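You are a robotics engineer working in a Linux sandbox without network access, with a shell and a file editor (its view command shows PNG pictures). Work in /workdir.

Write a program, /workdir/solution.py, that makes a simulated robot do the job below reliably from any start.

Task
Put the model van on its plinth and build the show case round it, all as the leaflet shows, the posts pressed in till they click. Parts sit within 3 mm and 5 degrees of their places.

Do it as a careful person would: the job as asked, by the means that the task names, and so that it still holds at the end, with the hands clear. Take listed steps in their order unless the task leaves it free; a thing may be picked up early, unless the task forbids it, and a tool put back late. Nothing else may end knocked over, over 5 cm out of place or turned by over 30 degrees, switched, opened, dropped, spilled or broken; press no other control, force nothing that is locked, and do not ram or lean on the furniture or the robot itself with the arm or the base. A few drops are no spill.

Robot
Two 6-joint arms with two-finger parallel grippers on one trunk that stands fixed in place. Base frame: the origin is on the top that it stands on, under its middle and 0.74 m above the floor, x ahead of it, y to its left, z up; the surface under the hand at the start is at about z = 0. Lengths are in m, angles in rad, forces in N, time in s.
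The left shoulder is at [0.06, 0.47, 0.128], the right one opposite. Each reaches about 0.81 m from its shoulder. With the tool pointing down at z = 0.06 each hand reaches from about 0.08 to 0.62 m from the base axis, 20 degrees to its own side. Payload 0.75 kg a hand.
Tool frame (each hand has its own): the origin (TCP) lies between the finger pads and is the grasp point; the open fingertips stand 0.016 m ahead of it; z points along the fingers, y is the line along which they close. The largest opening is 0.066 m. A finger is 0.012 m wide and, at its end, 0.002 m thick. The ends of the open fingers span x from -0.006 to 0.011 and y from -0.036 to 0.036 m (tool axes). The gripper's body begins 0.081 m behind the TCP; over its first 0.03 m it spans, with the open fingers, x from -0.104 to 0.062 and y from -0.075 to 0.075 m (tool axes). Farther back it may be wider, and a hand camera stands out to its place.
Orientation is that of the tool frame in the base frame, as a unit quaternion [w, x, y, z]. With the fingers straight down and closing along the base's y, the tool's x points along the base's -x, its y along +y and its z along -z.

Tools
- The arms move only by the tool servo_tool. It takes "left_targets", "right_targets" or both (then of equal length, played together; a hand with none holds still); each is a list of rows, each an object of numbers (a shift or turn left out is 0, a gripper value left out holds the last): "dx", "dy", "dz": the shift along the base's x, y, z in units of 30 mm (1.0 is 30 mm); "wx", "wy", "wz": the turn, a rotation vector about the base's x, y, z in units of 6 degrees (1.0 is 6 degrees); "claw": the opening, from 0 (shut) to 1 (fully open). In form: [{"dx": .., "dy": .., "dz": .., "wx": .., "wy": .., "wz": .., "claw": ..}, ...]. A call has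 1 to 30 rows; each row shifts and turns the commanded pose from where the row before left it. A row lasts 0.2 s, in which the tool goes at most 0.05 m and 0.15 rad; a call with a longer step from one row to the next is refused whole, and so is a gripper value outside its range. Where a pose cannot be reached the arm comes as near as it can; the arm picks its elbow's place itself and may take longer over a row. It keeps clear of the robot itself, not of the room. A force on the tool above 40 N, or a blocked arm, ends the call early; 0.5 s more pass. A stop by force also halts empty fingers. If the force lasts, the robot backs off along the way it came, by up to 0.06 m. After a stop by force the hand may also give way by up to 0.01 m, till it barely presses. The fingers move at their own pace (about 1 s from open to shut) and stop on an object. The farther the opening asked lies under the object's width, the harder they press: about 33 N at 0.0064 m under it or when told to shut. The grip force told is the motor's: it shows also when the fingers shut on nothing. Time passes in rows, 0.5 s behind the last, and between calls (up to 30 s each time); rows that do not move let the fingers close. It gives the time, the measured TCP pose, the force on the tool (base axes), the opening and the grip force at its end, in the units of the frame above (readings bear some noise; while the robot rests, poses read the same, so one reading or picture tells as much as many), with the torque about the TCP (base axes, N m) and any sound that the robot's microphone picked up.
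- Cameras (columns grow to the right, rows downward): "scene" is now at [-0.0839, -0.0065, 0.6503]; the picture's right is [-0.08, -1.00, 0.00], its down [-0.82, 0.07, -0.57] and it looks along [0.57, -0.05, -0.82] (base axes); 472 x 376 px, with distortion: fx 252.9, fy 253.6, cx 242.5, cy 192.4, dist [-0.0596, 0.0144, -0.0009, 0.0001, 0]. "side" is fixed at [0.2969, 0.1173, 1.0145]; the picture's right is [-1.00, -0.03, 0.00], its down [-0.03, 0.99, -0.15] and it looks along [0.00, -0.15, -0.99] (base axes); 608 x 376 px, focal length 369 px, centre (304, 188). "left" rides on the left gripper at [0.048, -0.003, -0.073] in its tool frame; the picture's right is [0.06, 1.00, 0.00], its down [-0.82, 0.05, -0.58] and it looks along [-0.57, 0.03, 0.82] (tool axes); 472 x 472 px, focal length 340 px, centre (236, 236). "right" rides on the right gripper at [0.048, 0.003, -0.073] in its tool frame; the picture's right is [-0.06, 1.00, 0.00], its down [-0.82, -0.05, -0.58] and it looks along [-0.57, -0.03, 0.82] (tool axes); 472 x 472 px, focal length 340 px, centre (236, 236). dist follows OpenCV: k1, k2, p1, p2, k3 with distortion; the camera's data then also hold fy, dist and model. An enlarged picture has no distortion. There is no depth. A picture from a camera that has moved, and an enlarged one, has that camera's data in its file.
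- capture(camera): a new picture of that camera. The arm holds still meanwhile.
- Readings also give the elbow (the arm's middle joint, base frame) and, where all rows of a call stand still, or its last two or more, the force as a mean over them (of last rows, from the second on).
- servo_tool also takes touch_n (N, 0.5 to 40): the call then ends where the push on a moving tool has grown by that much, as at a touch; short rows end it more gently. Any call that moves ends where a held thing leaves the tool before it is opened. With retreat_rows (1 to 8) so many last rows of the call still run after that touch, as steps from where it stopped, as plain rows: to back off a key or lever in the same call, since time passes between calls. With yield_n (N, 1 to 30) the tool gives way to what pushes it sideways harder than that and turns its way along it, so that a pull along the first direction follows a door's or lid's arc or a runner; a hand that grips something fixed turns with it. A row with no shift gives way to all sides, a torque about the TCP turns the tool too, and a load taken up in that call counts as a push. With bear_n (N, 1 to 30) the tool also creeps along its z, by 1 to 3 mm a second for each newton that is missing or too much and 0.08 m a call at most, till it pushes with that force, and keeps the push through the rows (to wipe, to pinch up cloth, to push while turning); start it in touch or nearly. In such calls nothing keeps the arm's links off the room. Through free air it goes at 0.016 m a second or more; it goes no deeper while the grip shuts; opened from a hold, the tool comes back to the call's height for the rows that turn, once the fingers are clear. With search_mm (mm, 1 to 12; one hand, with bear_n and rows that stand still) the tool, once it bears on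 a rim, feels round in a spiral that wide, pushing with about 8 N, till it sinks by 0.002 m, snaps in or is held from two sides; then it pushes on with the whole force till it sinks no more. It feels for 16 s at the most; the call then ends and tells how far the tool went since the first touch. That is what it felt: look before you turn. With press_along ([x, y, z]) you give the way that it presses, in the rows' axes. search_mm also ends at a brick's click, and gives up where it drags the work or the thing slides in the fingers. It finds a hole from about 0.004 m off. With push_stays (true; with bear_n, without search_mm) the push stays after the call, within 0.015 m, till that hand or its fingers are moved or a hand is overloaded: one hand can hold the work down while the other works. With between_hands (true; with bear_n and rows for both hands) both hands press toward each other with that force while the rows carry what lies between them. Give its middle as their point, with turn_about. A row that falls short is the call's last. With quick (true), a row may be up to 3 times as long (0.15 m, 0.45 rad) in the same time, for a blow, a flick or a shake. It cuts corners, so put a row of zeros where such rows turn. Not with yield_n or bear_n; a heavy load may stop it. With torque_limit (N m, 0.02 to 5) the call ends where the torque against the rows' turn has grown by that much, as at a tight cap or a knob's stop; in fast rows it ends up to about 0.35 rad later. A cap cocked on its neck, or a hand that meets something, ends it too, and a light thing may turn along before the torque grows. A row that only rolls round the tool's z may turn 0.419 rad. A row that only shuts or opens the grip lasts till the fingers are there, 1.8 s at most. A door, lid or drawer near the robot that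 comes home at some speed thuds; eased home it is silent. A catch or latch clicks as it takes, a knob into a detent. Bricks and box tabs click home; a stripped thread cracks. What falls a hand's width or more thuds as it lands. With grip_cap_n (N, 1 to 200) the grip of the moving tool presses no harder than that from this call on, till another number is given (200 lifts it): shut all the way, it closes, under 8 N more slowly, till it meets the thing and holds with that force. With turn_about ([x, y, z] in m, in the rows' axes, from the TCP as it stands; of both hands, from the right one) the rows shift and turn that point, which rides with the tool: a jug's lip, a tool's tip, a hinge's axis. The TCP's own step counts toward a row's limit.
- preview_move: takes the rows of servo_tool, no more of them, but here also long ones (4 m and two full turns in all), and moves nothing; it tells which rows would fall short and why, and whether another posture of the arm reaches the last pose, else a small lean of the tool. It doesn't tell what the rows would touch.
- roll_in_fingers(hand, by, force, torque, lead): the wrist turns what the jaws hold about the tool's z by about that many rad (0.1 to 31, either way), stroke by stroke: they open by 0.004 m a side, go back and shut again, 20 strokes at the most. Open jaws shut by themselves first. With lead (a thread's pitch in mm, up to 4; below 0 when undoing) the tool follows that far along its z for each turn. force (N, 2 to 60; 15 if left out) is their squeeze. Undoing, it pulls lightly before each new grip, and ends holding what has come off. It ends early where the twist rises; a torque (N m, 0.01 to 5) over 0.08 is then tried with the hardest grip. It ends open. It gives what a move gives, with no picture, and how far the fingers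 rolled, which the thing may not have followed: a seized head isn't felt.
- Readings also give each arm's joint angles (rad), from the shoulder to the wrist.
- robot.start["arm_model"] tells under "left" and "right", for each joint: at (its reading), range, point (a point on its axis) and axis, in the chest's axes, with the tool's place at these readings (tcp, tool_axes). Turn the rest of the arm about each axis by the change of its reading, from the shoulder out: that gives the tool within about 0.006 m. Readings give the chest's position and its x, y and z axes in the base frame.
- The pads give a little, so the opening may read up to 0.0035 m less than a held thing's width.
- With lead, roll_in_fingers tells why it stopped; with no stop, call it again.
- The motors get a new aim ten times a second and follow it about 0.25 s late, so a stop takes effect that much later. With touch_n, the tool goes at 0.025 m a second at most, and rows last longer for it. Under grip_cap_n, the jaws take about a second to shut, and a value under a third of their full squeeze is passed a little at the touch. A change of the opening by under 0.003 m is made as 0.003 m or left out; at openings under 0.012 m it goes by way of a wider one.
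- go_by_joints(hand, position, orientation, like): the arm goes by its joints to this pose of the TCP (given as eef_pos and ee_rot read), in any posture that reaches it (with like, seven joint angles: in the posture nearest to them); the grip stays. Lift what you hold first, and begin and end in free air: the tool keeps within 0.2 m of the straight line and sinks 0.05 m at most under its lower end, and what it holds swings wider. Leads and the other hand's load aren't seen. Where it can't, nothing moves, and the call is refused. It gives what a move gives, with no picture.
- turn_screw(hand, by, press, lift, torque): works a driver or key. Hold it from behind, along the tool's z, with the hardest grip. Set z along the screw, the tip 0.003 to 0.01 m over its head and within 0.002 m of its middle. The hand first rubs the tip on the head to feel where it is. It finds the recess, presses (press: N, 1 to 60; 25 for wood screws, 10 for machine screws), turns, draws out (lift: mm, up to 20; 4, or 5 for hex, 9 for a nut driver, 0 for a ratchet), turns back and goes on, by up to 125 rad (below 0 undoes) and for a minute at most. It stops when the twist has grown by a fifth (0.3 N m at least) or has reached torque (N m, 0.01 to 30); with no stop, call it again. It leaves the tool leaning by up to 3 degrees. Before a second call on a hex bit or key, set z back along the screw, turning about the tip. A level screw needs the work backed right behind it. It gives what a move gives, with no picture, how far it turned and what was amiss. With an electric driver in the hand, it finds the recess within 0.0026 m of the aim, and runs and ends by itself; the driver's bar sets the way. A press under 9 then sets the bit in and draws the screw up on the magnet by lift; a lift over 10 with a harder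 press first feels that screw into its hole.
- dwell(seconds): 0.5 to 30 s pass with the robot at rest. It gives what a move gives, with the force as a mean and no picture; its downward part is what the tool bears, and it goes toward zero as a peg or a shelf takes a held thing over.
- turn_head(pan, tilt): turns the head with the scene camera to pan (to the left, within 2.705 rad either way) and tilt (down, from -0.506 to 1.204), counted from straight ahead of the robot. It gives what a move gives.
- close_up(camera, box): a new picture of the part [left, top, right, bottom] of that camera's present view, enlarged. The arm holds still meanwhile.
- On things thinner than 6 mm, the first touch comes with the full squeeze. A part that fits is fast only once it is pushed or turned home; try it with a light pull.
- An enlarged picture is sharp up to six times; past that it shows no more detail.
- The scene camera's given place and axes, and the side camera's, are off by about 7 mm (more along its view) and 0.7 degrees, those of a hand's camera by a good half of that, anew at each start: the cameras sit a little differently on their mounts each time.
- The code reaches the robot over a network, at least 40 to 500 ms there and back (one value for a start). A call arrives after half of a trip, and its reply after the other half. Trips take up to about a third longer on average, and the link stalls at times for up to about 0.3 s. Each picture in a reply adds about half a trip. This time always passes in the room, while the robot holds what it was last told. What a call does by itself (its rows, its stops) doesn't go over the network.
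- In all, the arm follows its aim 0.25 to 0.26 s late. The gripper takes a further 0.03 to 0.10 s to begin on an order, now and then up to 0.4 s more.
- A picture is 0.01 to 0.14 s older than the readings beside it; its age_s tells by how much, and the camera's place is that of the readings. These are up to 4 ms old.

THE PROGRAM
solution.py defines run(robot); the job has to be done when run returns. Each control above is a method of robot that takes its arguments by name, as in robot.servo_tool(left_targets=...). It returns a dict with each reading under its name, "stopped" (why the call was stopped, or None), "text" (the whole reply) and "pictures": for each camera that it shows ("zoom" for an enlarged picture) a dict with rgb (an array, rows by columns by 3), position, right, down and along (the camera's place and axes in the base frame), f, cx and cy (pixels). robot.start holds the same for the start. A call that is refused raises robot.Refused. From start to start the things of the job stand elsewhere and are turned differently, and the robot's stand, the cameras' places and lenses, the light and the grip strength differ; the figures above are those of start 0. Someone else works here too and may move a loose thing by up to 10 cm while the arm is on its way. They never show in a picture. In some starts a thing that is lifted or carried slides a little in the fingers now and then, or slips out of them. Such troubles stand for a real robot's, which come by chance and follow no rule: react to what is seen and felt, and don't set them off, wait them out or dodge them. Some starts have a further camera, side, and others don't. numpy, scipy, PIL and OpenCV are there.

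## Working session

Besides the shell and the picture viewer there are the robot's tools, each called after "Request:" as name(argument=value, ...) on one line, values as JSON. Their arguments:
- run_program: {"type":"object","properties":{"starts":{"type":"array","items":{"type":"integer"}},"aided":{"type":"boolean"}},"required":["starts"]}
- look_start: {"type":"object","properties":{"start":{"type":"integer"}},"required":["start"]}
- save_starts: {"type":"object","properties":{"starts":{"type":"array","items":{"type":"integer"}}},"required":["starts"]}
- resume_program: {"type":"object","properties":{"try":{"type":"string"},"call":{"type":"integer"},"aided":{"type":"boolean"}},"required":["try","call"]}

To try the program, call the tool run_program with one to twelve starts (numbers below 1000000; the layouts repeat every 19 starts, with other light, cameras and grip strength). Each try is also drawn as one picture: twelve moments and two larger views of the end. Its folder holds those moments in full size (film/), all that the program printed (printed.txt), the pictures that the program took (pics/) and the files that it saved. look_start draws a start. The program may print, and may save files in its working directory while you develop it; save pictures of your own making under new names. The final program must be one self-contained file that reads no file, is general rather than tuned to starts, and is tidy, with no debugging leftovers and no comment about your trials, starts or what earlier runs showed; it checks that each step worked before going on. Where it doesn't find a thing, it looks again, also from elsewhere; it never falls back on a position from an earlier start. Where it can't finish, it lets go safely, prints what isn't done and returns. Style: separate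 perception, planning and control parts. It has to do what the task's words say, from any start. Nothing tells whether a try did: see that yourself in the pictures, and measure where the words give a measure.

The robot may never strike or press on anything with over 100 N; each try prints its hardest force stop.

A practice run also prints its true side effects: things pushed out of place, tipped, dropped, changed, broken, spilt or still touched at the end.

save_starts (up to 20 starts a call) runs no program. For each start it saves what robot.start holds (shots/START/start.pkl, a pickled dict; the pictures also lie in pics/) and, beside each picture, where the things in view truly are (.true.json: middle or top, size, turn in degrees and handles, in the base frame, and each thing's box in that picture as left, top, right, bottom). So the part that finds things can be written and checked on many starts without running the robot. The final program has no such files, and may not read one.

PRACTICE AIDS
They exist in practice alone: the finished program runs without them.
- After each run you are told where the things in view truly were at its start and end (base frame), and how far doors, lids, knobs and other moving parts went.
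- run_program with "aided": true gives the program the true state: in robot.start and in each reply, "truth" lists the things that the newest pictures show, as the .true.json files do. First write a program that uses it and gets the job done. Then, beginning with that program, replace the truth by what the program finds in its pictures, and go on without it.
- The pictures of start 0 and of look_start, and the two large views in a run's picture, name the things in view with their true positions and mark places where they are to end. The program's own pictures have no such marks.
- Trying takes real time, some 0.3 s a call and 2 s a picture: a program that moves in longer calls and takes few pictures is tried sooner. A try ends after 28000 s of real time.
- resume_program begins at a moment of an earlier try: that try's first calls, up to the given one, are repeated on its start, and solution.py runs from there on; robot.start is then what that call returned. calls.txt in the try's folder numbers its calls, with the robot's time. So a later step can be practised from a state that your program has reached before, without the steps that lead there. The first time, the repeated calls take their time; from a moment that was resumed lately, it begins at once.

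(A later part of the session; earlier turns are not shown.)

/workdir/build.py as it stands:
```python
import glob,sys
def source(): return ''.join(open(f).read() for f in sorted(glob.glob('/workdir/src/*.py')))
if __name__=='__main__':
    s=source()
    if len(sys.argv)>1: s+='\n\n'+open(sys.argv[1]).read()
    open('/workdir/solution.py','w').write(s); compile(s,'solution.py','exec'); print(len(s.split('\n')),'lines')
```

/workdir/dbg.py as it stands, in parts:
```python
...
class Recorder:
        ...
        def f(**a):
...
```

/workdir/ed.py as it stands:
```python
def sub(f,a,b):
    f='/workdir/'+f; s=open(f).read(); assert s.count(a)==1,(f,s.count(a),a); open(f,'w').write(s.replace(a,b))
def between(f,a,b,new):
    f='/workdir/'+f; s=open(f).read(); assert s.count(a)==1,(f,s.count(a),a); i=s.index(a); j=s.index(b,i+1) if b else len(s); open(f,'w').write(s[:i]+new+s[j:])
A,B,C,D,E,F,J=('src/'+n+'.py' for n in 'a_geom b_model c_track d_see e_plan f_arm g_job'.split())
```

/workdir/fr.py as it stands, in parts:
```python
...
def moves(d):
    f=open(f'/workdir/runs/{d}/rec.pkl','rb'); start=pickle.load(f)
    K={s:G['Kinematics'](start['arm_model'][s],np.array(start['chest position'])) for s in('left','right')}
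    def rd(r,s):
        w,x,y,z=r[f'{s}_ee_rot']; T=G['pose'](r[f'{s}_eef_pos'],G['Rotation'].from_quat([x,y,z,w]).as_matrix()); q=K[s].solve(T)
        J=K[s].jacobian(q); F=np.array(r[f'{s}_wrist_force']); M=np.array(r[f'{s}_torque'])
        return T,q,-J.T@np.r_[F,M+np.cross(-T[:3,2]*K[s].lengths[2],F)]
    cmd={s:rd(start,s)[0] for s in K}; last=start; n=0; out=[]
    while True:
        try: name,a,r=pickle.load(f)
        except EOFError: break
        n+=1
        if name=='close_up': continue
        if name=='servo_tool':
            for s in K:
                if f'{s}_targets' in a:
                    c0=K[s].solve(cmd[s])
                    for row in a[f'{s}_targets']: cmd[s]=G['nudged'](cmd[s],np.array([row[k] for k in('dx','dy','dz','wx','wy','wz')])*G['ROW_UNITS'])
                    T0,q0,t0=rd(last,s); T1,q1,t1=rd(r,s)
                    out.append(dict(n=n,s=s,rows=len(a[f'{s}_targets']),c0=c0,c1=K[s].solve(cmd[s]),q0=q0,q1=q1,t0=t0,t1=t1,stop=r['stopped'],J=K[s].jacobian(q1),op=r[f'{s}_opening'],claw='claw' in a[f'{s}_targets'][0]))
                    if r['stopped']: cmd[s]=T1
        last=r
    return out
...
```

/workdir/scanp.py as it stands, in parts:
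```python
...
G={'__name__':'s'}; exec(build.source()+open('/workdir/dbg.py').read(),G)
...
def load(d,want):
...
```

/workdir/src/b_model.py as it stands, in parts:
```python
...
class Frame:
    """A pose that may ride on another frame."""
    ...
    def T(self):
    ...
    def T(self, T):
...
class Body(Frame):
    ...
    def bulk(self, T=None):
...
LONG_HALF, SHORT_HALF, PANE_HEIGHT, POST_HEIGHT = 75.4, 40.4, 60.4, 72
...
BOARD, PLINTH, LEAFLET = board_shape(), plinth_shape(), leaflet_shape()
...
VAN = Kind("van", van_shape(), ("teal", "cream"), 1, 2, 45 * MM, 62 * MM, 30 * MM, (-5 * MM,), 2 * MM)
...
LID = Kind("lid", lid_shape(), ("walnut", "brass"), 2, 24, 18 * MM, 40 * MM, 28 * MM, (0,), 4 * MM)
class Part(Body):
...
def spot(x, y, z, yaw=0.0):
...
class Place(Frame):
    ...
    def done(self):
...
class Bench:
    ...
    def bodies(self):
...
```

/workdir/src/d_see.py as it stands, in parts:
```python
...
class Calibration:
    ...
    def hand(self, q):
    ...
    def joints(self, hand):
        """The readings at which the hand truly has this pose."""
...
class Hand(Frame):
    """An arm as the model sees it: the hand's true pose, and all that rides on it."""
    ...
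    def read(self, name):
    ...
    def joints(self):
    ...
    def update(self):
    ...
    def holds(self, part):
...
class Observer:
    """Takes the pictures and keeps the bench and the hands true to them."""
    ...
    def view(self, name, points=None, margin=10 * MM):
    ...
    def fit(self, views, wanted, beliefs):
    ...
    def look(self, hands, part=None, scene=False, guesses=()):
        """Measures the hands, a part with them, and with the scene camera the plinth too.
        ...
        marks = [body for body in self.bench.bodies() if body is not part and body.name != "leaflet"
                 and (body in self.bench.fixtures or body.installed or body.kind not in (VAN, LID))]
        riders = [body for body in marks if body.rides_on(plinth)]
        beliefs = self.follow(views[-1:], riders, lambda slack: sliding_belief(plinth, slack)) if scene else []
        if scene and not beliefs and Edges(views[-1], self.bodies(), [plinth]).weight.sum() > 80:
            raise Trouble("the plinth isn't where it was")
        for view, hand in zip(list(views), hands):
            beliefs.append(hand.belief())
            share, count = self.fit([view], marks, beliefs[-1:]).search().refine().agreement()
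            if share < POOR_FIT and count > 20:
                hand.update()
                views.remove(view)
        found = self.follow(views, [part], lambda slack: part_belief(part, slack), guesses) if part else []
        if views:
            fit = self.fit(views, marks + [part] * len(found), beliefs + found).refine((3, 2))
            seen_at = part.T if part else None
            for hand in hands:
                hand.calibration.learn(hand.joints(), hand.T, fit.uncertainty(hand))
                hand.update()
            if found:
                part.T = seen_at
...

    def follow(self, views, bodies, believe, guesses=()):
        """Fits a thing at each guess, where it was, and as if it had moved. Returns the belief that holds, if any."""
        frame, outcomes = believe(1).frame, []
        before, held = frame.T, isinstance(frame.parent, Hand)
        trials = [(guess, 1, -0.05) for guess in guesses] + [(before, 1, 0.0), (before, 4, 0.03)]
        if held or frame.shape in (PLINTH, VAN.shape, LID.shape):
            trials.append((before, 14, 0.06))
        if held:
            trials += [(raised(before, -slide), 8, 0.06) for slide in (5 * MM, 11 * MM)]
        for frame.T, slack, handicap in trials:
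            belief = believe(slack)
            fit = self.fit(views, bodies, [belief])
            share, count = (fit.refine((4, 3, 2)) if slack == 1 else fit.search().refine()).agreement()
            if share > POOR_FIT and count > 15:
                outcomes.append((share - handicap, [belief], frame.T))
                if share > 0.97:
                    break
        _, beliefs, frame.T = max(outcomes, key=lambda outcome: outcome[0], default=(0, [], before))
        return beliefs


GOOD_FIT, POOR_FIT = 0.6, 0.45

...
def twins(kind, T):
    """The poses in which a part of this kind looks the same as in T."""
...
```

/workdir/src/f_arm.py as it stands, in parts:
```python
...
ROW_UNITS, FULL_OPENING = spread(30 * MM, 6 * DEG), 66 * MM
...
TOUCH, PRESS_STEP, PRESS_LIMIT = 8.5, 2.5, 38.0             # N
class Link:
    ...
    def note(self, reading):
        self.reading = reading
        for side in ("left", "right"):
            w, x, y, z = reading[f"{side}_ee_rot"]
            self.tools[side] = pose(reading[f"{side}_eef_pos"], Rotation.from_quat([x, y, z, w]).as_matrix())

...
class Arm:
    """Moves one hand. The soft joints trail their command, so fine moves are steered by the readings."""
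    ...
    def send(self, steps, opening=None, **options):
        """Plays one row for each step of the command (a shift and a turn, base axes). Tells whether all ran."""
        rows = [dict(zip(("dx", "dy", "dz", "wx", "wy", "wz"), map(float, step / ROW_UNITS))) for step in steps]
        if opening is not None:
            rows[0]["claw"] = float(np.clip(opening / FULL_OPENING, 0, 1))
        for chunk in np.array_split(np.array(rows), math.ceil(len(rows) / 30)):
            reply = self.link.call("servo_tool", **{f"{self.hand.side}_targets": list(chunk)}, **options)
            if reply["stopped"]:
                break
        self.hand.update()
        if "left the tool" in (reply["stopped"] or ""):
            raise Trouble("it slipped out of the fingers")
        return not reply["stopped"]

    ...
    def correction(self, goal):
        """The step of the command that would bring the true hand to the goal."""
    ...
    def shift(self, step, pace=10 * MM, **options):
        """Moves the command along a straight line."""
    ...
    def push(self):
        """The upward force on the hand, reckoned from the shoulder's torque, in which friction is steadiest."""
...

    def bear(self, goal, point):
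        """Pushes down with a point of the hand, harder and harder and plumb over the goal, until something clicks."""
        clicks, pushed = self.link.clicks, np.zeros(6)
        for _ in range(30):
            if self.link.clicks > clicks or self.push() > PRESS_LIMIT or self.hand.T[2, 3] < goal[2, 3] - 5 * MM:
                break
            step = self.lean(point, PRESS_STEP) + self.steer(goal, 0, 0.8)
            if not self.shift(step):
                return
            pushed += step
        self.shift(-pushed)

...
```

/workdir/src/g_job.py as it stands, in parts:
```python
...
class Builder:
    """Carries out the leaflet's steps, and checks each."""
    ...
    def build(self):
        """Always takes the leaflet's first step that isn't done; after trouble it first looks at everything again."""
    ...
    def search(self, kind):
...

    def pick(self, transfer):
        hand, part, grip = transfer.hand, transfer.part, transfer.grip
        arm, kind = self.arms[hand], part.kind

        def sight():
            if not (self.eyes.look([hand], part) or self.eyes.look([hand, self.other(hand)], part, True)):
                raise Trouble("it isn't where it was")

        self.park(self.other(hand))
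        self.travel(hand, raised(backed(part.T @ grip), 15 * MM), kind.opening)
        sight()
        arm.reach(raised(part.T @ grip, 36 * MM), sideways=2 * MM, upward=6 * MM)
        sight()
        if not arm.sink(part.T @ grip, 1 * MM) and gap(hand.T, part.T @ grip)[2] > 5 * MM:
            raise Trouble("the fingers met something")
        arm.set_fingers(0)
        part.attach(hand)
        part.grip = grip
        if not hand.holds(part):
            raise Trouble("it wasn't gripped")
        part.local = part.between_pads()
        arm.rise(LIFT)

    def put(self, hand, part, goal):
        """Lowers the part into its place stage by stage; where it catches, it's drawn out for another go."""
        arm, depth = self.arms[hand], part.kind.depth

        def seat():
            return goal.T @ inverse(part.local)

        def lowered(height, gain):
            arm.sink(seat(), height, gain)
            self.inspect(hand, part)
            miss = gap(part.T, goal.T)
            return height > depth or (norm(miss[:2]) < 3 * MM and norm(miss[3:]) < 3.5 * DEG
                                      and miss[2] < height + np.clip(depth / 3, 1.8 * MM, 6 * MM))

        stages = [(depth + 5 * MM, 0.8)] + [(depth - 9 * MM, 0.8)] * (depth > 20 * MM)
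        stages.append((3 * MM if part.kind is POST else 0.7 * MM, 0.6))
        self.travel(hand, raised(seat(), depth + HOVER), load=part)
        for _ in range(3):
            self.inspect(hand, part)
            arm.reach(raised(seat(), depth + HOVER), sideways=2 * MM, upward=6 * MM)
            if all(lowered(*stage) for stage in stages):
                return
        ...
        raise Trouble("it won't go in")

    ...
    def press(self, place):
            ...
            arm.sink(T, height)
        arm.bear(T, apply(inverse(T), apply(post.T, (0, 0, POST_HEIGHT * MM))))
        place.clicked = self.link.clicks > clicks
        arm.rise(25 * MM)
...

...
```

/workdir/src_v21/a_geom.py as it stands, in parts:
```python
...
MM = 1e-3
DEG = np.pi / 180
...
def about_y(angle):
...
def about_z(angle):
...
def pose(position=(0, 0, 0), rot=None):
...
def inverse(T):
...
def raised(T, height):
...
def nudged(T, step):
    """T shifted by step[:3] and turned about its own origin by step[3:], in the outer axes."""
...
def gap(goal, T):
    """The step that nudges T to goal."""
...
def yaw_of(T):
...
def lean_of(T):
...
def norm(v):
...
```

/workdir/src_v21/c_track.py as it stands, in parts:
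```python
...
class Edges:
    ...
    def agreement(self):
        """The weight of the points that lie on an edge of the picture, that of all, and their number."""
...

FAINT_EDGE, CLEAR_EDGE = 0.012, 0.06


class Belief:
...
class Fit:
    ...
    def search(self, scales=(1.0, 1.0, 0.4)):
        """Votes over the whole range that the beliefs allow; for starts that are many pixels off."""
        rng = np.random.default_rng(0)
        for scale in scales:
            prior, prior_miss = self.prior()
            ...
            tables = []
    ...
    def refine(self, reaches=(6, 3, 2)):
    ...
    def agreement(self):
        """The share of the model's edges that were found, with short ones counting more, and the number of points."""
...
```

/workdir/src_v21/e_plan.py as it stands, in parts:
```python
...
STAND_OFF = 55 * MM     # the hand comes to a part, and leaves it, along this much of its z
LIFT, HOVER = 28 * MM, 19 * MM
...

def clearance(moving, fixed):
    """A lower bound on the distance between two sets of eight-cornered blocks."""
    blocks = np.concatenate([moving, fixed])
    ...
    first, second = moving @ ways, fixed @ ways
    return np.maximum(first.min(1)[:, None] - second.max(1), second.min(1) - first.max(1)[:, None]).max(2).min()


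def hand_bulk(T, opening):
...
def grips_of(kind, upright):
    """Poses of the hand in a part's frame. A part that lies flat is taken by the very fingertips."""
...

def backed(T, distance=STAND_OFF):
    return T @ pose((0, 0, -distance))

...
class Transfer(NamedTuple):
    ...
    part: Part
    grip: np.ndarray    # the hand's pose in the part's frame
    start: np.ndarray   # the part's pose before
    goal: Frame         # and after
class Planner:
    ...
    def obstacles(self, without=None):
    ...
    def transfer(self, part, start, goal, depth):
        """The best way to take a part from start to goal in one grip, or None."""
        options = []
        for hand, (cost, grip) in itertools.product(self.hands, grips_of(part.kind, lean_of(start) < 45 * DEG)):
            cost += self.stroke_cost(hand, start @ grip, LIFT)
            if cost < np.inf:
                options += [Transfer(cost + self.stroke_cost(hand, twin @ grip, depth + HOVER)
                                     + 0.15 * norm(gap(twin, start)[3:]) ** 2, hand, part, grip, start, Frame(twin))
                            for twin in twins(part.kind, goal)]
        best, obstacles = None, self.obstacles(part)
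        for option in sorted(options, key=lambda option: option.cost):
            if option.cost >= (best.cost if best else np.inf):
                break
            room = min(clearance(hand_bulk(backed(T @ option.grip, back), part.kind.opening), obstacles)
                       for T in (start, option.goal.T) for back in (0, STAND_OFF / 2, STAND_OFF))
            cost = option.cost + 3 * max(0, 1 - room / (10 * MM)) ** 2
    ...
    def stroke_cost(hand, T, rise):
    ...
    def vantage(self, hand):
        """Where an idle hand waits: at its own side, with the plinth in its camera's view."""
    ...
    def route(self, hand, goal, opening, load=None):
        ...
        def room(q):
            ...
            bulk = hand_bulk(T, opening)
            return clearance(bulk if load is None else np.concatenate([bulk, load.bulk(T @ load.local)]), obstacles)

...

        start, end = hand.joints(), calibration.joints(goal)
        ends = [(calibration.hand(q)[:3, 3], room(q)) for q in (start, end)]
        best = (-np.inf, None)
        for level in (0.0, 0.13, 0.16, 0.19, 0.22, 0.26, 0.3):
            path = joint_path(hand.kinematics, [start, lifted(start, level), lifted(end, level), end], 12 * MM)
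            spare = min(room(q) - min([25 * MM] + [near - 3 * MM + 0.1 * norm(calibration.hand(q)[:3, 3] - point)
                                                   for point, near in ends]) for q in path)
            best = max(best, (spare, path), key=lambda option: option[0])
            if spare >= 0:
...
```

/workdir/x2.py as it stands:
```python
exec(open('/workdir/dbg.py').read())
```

```bash
cd /workdir && cat > /tmp/e2.py <<'EOF'
from ed import *
# A. per-obstacle allowance on routes
sub(E,'''def clearance(moving, fixed):
    """A lower bound on the distance between two sets of eight-cornered blocks."""''','''def clearances(moving, fixed):
    """Of two sets of eight-cornered blocks: a lower bound on each fixed block's distance from the moving ones."""''')
sub(E,'second.min(1) - first.max(1)[:, None]).max(2).min()\n','''second.min(1) - first.max(1)[:, None]).max(2).min(0)


def clearance(moving, fixed):
    return clearances(moving, fixed).min()
''')
sub(E,'return clearance(bulk if load is None','return clearances(bulk if load is None')
sub(E,'''        start, end = hand.joints(), calibration.joints(goal)
        ends = [(calibration.hand(q)[:3, 3], room(q)) for q in (start, end)]
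''','''        def spare_room(q):
            """What is close at an end of the way may be close near that end."""
            needed = np.min([near - 3 * MM + 0.1 * norm(calibration.hand(q)[:3, 3] - point) for point, near in ends], 0)
            return (room(q) - needed.clip(max=25 * MM)).min()

        start, end = hand.joints(), calibration.joints(goal)
        ends = [(calibration.hand(q)[:3, 3], room(q)) for q in (start, end)]
''')
between(E,'            spare = min(room(q) - min(','            best = max(best,','            spare = min(map(spare_room, path))\n')
# B. searches differ from one to the next; a poor fit of a hand is searched for anew
sub(C,'''        rng = np.random.default_rng(0)
''','')
s=open(C).read().replace('rng.','CHANCE.'); open(C,'w').write(s)
sub(C,'FAINT_EDGE, CLEAR_EDGE = 0.012, 0.06\n','FAINT_EDGE, CLEAR_EDGE = 0.012, 0.06\nCHANCE = np.random.default_rng(0)\n')
sub(D,'''            share, count = self.fit([view], marks, beliefs[-1:]).search().refine().agreement()
            if share < POOR_FIT and count > 20:
                hand.update()
                views.remove(view)
''','''            if not self.locate(view, hand, marks, beliefs[-1]):
                views.remove(view)
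''')
sub(D,'''    def follow(self, views, bodies, believe, guesses=()):''','''    def locate(self, view, hand, marks, belief):
        """Fits a hand to the marks in its camera's view. Rows of like things mislead, so a fair fit isn't enough."""
        expected, best = hand.T, (POOR_FIT, None)
        for leads in (marks, self.bench.fixtures[:2]) * 3:
            hand.T = expected
            self.fit([view], leads, [belief]).search()
            share, count = self.fit([view], marks, [belief]).refine().agreement()
            if share > SURE_FIT or count < 20:
                return True
            best = max(best, (share, hand.T), key=lambda outcome: outcome[0])
        hand.T = expected if best[1] is None else best[1]
        return best[1] is not None

    def follow(self, views, bodies, believe, guesses=()):''')
sub(D,'GOOD_FIT, POOR_FIT = 0.6, 0.45','SURE_FIT, GOOD_FIT, POOR_FIT = 0.9, 0.6, 0.45')
# D. clicks heard before bearing count
sub(F,'''    def bear(self, goal, point):
        """Pushes down with a point of the hand, harder and harder and plumb over the goal, until something clicks."""
        clicks, pushed = self.link.clicks, np.zeros(6)
        for _ in range(30):
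            if self.link.clicks > clicks or self.push() > PRESS_LIMIT or self.hand.T[2, 3] < goal[2, 3] - 5 * MM:''','''    def bear(self, goal, point, done):
        """Pushes down with a point of the hand, harder and harder and plumb over the goal, until done() holds."""
        pushed = np.zeros(6)
        for _ in range(30):
            if done() or self.push() > PRESS_LIMIT or self.hand.T[2, 3] < goal[2, 3] - 5 * MM:''')
sub(J,'(0, 0, POST_HEIGHT * MM))))\n','(0, 0, POST_HEIGHT * MM))), lambda: self.link.clicks > clicks)\n')
EOF
PYTHONPATH=/workdir python /tmp/e2.py && python build.py x2.py && cat > hs.py <<'EOF'
"""hs.py RUNS : agreement of each hand's own fit in the recorded looks."""
from scanp import *
import scanp,time
O=G['Observer']; old=O.locate; out=[]
def locate(self,view,hand,marks,belief):
    n=len(G['FITS']); G['FITS'].clear(); e=hand.T; r=old(self,view,hand,marks,belief)
    out.append((cur[0],hand.side[0],[tuple(np.round(f.agreement(),2)) for f in G['FITS']],G['mmdeg'](G['gap'](hand.T,e)).round(1))); return r
O.locate=locate; O.follow=lambda *a,**k:[1][:0]
cur=[0]
for run in sys.argv[1:]:
    out.clear(); d='/workdir/runs/'+run
    start=pickle.load(open(d+'/rec.pkl','rb'))
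    class R:
        Refused=Exception
        def dwell(s,seconds): return b.link.reading
        def close_up(s,camera,box): return {'pictures':{'zoom':s.pics.pop(0)},'text':''}
    R.start=start; f=open(d+'/looks.pkl','rb'); r=R(); b=G['Builder'](r)
    while True:
        try: L=pickle.load(f)
        except EOFError: break
        st=pickle.loads(L['state']); b.link.reading=st['reading']; b.link.tools=st['tools']; G['restore'](b,st); r.pics=list(L['pics']); cur[0]=L['id']
        H={h.side:h for h in b.hands}
        b.eyes.look([H[s] for s in L['hands']],None if L['part'] is None else b.bench.parts[L['part']])
        if run.endswith('10') and L['id']>8: break
    sh=np.array([max(o[2])[0] for o in out]); print(run,len(out),np.percentile(sh,[0,5,25,50,75]).round(2),'multi',sum(len(o[2])>1 for o in out))
    for o in out:
        s=[x[0] for x in o[2]]
        if max(s)<0.7 or max(s)-min(s)>0.08: print('  ',o[0],o[1],*['%.2f/%d'%x for x in o[2]],o[3])
EOF
time python hs.py 022_start10 022_start12 022_start13
```

```text
1755 lines
022_start10 3 [0.89 0.9  0.93 0.97 0.98] multi 2
   6 l 0.74/295 0.98/317 [-10.2  -0.6  18.4  -3.4   0.1  -0.8]
022_start12 148 [0.   0.81 0.87 0.91 0.95] multi 55
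   87 l 0.00/0 [0. 0. 0. 0. 0. 0.]
   88 l 0.00/0 [0. 0. 0. 0. 0. 0.]
   89 l 0.00/0 [0. 0. 0. 0. 0. 0.]
022_start13 148 [0.75 0.83 0.89 0.93 0.97] multi 56
   64 r 0.85/383 0.76/378 0.86/383 0.77/377 0.86/383 0.76/377 [-0.1 -0.9 -0.2  0.  -0.1  0.1]
real	5m3.367s
user	8m38.189s
sys	0m3.138s
```

```bash
cd /workdir && cat > /tmp/e3.py <<'EOF'
from ed import *
sub(D,'            if share > SURE_FIT or count < 20:\n','            if count < 20 or share > (GOOD_FIT if norm(gap(hand.T, expected)[:3]) < 3 * MM else SURE_FIT):\n')
sub(E,'''def backed(T,''','''def slants_of(kind, T):
    """A part that leans a little may be gripped as if it stood straight, for the pads then right it."""
    yield 0.0, pose()
    if 3 * DEG < lean_of(T) < 20 * DEG:
        pivot = pose((0, 0, kind.grip_height))
        yield 1.0, pivot @ pose(rot=T[:3, :3].T @ about_z(yaw_of(T))) @ inverse(pivot)


def backed(T,''')
sub(E,'''    grip: np.ndarray    # the hand's pose in the part's frame
''','''    take: np.ndarray    # the hand's pose in the part's frame, before the fingers shut
    grip: np.ndarray    # and after
''')
between(E,'        options = []\n        for hand, (cost, grip) in','        best, obstacles = None','''        options = []
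        for hand, (cost, grip), (extra, slant) in itertools.product(
                self.hands, grips_of(part.kind, lean_of(start) < 45 * DEG), slants_of(part.kind, start)):
            cost += extra + self.stroke_cost(hand, start @ slant @ grip, LIFT)
            if cost < np.inf:
                options += [Transfer(cost + self.stroke_cost(hand, twin @ grip, depth + HOVER)
                                     + 0.15 * norm(gap(twin, start)[3:]) ** 2,
                                     hand, part, slant @ grip, grip, start, Frame(twin))
                            for twin in twins(part.kind, goal)]
''')
sub(E,'''backed(T @ option.grip, back), part.kind.opening), obstacles)
                       for T in (start, option.goal.T) for back in (0, STAND_OFF / 2, STAND_OFF))''','''backed(T, back), part.kind.opening), obstacles)
                       for T in (start @ option.take, option.goal.T @ option.grip)
                       for back in (0, STAND_OFF / 2, STAND_OFF))''')
sub(J,'hand, part, grip = transfer.hand, transfer.part, transfer.grip','hand, part, take = transfer.hand, transfer.part, transfer.take')
s=open(J).read(); i=s.index('    def pick('); j=s.index('    def put('); s=s[:i]+s[i:j].replace('part.T @ grip','part.T @ take').replace('part.grip = grip','part.grip = transfer.grip')+s[j:]; open(J,'w').write(s)
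EOF
PYTHONPATH=/workdir python /tmp/e3.py && python build.py x2.py && cat > ideal.py <<'EOF'
"""ideal.py : the planner and the job's logic on a robot that moves perfectly and sees the truth."""
import sys,os,pickle,build,numpy as np,json,glob,time
G={'__name__':'s'}; exec(build.source(),G); globals().update({k:v for k,v in G.items() if k[0]!='_'}); np.set_printoptions(suppress=True,precision=2,linewidth=200)
class Robot:
    Refused=KeyError
    def __init__(s,k): s.start=pickle.load(open(f'/workdir/shots/{k}/start.pkl','rb')); s.r=dict(s.start,text='',stopped=None)
    def dwell(s,seconds): return dict(s.r)
    def servo_tool(s,**a):
        for side in('left','right'):
            for row in a.get(side+'_targets',()):
                w,x,y,z=s.r[side+'_ee_rot']; T=nudged(pose(s.r[side+'_eef_pos'],Rotation.from_quat([x,y,z,w]).as_matrix()),np.array([row[k] for k in('dx','dy','dz','wx','wy','wz')])*ROW_UNITS)
                s.r[side+'_eef_pos']=T[:3,3]; s.r[side+'_ee_rot']=np.roll(Rotation.from_matrix(T[:3,:3]).as_quat(),1)
                if 'claw' in row: s.r[side+'_opening']=row['claw']*0.066
        return dict(s.r)
ROUTES=[]
_route=Planner.route
def route(self,hand,goal,opening,load=None,*a,**k):
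    path=_route(self,hand,goal,opening,load,*a,**k)
    obs=np.concatenate([self.obstacles(load)]+[b.bulk() for o in self.hands if o is not hand for b in o.bodies()]); rooms=[]
    for q in path:
        T=hand.calibration.hand(q); bulk=hand_bulk(T,opening)
        rooms.append(clearance(bulk if load is None else np.concatenate([bulk,load.bulk(T@load.local)]),obs))
    ROUTES.append((min(rooms),rooms[0],rooms[-1],hand.side,load and load.name,max(hand.calibration.hand(q)[2,3] for q in path),max(map(posture_cost,path)))); return path
Planner.route=route
Observer.look=lambda self,hands,*a,**k:[h.update() for h in self.hands] and True
Hand.holds=lambda self,part:part.parent is self
def bear(self,*a): self.link.clicks+=1
Arm.bear=bear
def sink(self,goal,height,gain=0): self.shift(self.correction(raised(goal,max(height,0)))); return True
Arm.sink=sink
def truth(k):
    t={}
    for f in glob.glob(f'/workdir/shots/{k}/pics/*.true.json'):
        j=json.load(open(f))
        for o in (j if isinstance(j,list) else j.get('things') or j.get('truth')): t[o['name']]=o
    return t
def make(k,van=None,lid=None,y=None,leaf=0.2):
    b=Builder(Robot(k))
    for h in b.hands: h.calibration.base=pose((-0.338,-y,0)); h.update()
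    b.bench.fixtures.append(Body('leaflet',LEAFLET,pose((leaf,0,0))))
    b.bench.parts+= [Part(VAN,van),Part(LID,lid)]
    for h in b.hands: b.arms[h].shift(b.arms[h].correction(b.planner.vantage(h)))
    return b
def report(b,tag,t0):
    bad=[r for r in ROUTES if r[0]<min(r[1],r[2],0.012)-0.004]
    print(tag,'left:',[p.name for p in b.bench.places if not p.done()],'routes',len(ROUTES),'%.0fs'%(time.time()-t0),*['%s %s %.0f(%.0f,%.0f)'%(r[3],r[4],r[0]*1e3,r[1]*1e3,r[2]*1e3) for r in bad],flush=True); ROUTES.clear()
if __name__=='__main__':
    for tag,van,lid,y in (('7',spot(122,0,8,3*DEG),spot(-75,324,8,27*DEG),-0.07),('16',pose((0.1553,0.018,0.0055),about_y(11*DEG)),spot(-32,272,8,10*DEG),-0.02)):
        b=make(0,van,lid,y); t0=time.time()
        try: b.build()
        except Trouble as e: print(e)
        report(b,tag,t0)
EOF
python ideal.py
```

```text
1767 lines
7 left: [] routes 30 4s
16 left: [] routes 32 3s
```

```bash
cd /workdir && cat > rnd.py <<'EOF'
from ideal import *
import contextlib,io
rng=np.random.default_rng(int(sys.argv[1]))
for n in range(int(sys.argv[2])):
    y=rng.choice([-0.07,-0.02,-0.02,0.03]); leaf=rng.uniform(0.183,0.203)
    while True:
        v=(rng.uniform(95,165),rng.uniform(-110,60),8,rng.choice([rng.uniform(-12,12),rng.uniform(-180,180)])*DEG); l=(rng.uniform(-115,-20),rng.uniform(190,330),8,rng.uniform(0,np.pi))
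        if rng.random()<0.4:
            a=rng.uniform(0,6.28); d=rng.uniform(30,100)*np.array([np.cos(a),np.sin(a),0,0]); 
            if rng.random()<0.5: v=v+d
            else: l=l+d
        b=make(0,spot(*v),spot(*l),y,leaf); van,lid=b.bench.parts[-2:]; ok=True
        for p in(van,lid):
            o=b.planner.obstacles(p); o=o[o[...,2].max(1)>0.009]; ok&=clearance(p.bulk(),o)>0.008
        if ok: break
    t0=time.time(); out=io.StringIO()
    with contextlib.redirect_stdout(out):
        try: b.build()
        except Trouble as e: print(e)
    if out.getvalue() or any(r[0]<min(r[1],r[2],0.012)-0.004 for r in ROUTES): report(b,f'{n} y{y} leaf{leaf:.3f} van{np.round(v[:2])} {v[3]/DEG:.0f} lid{np.round(l[:2])} {l[3]/DEG:.0f} '+out.getvalue()[:30].replace('\n',' '),t0)
    ROUTES.clear()
EOF
export OMP_NUM_THREADS=1; (timeout 560 python rnd.py 1 50 > /tmp/r1.txt & timeout 560 python rnd.py 2 50 > /tmp/r2.txt; wait); cat /tmp/r1.txt /tmp/r2.txt | sed -E "s/left: \['van'.*\]/ALL/" | cut -c1-200
```

```text
(no output)
```

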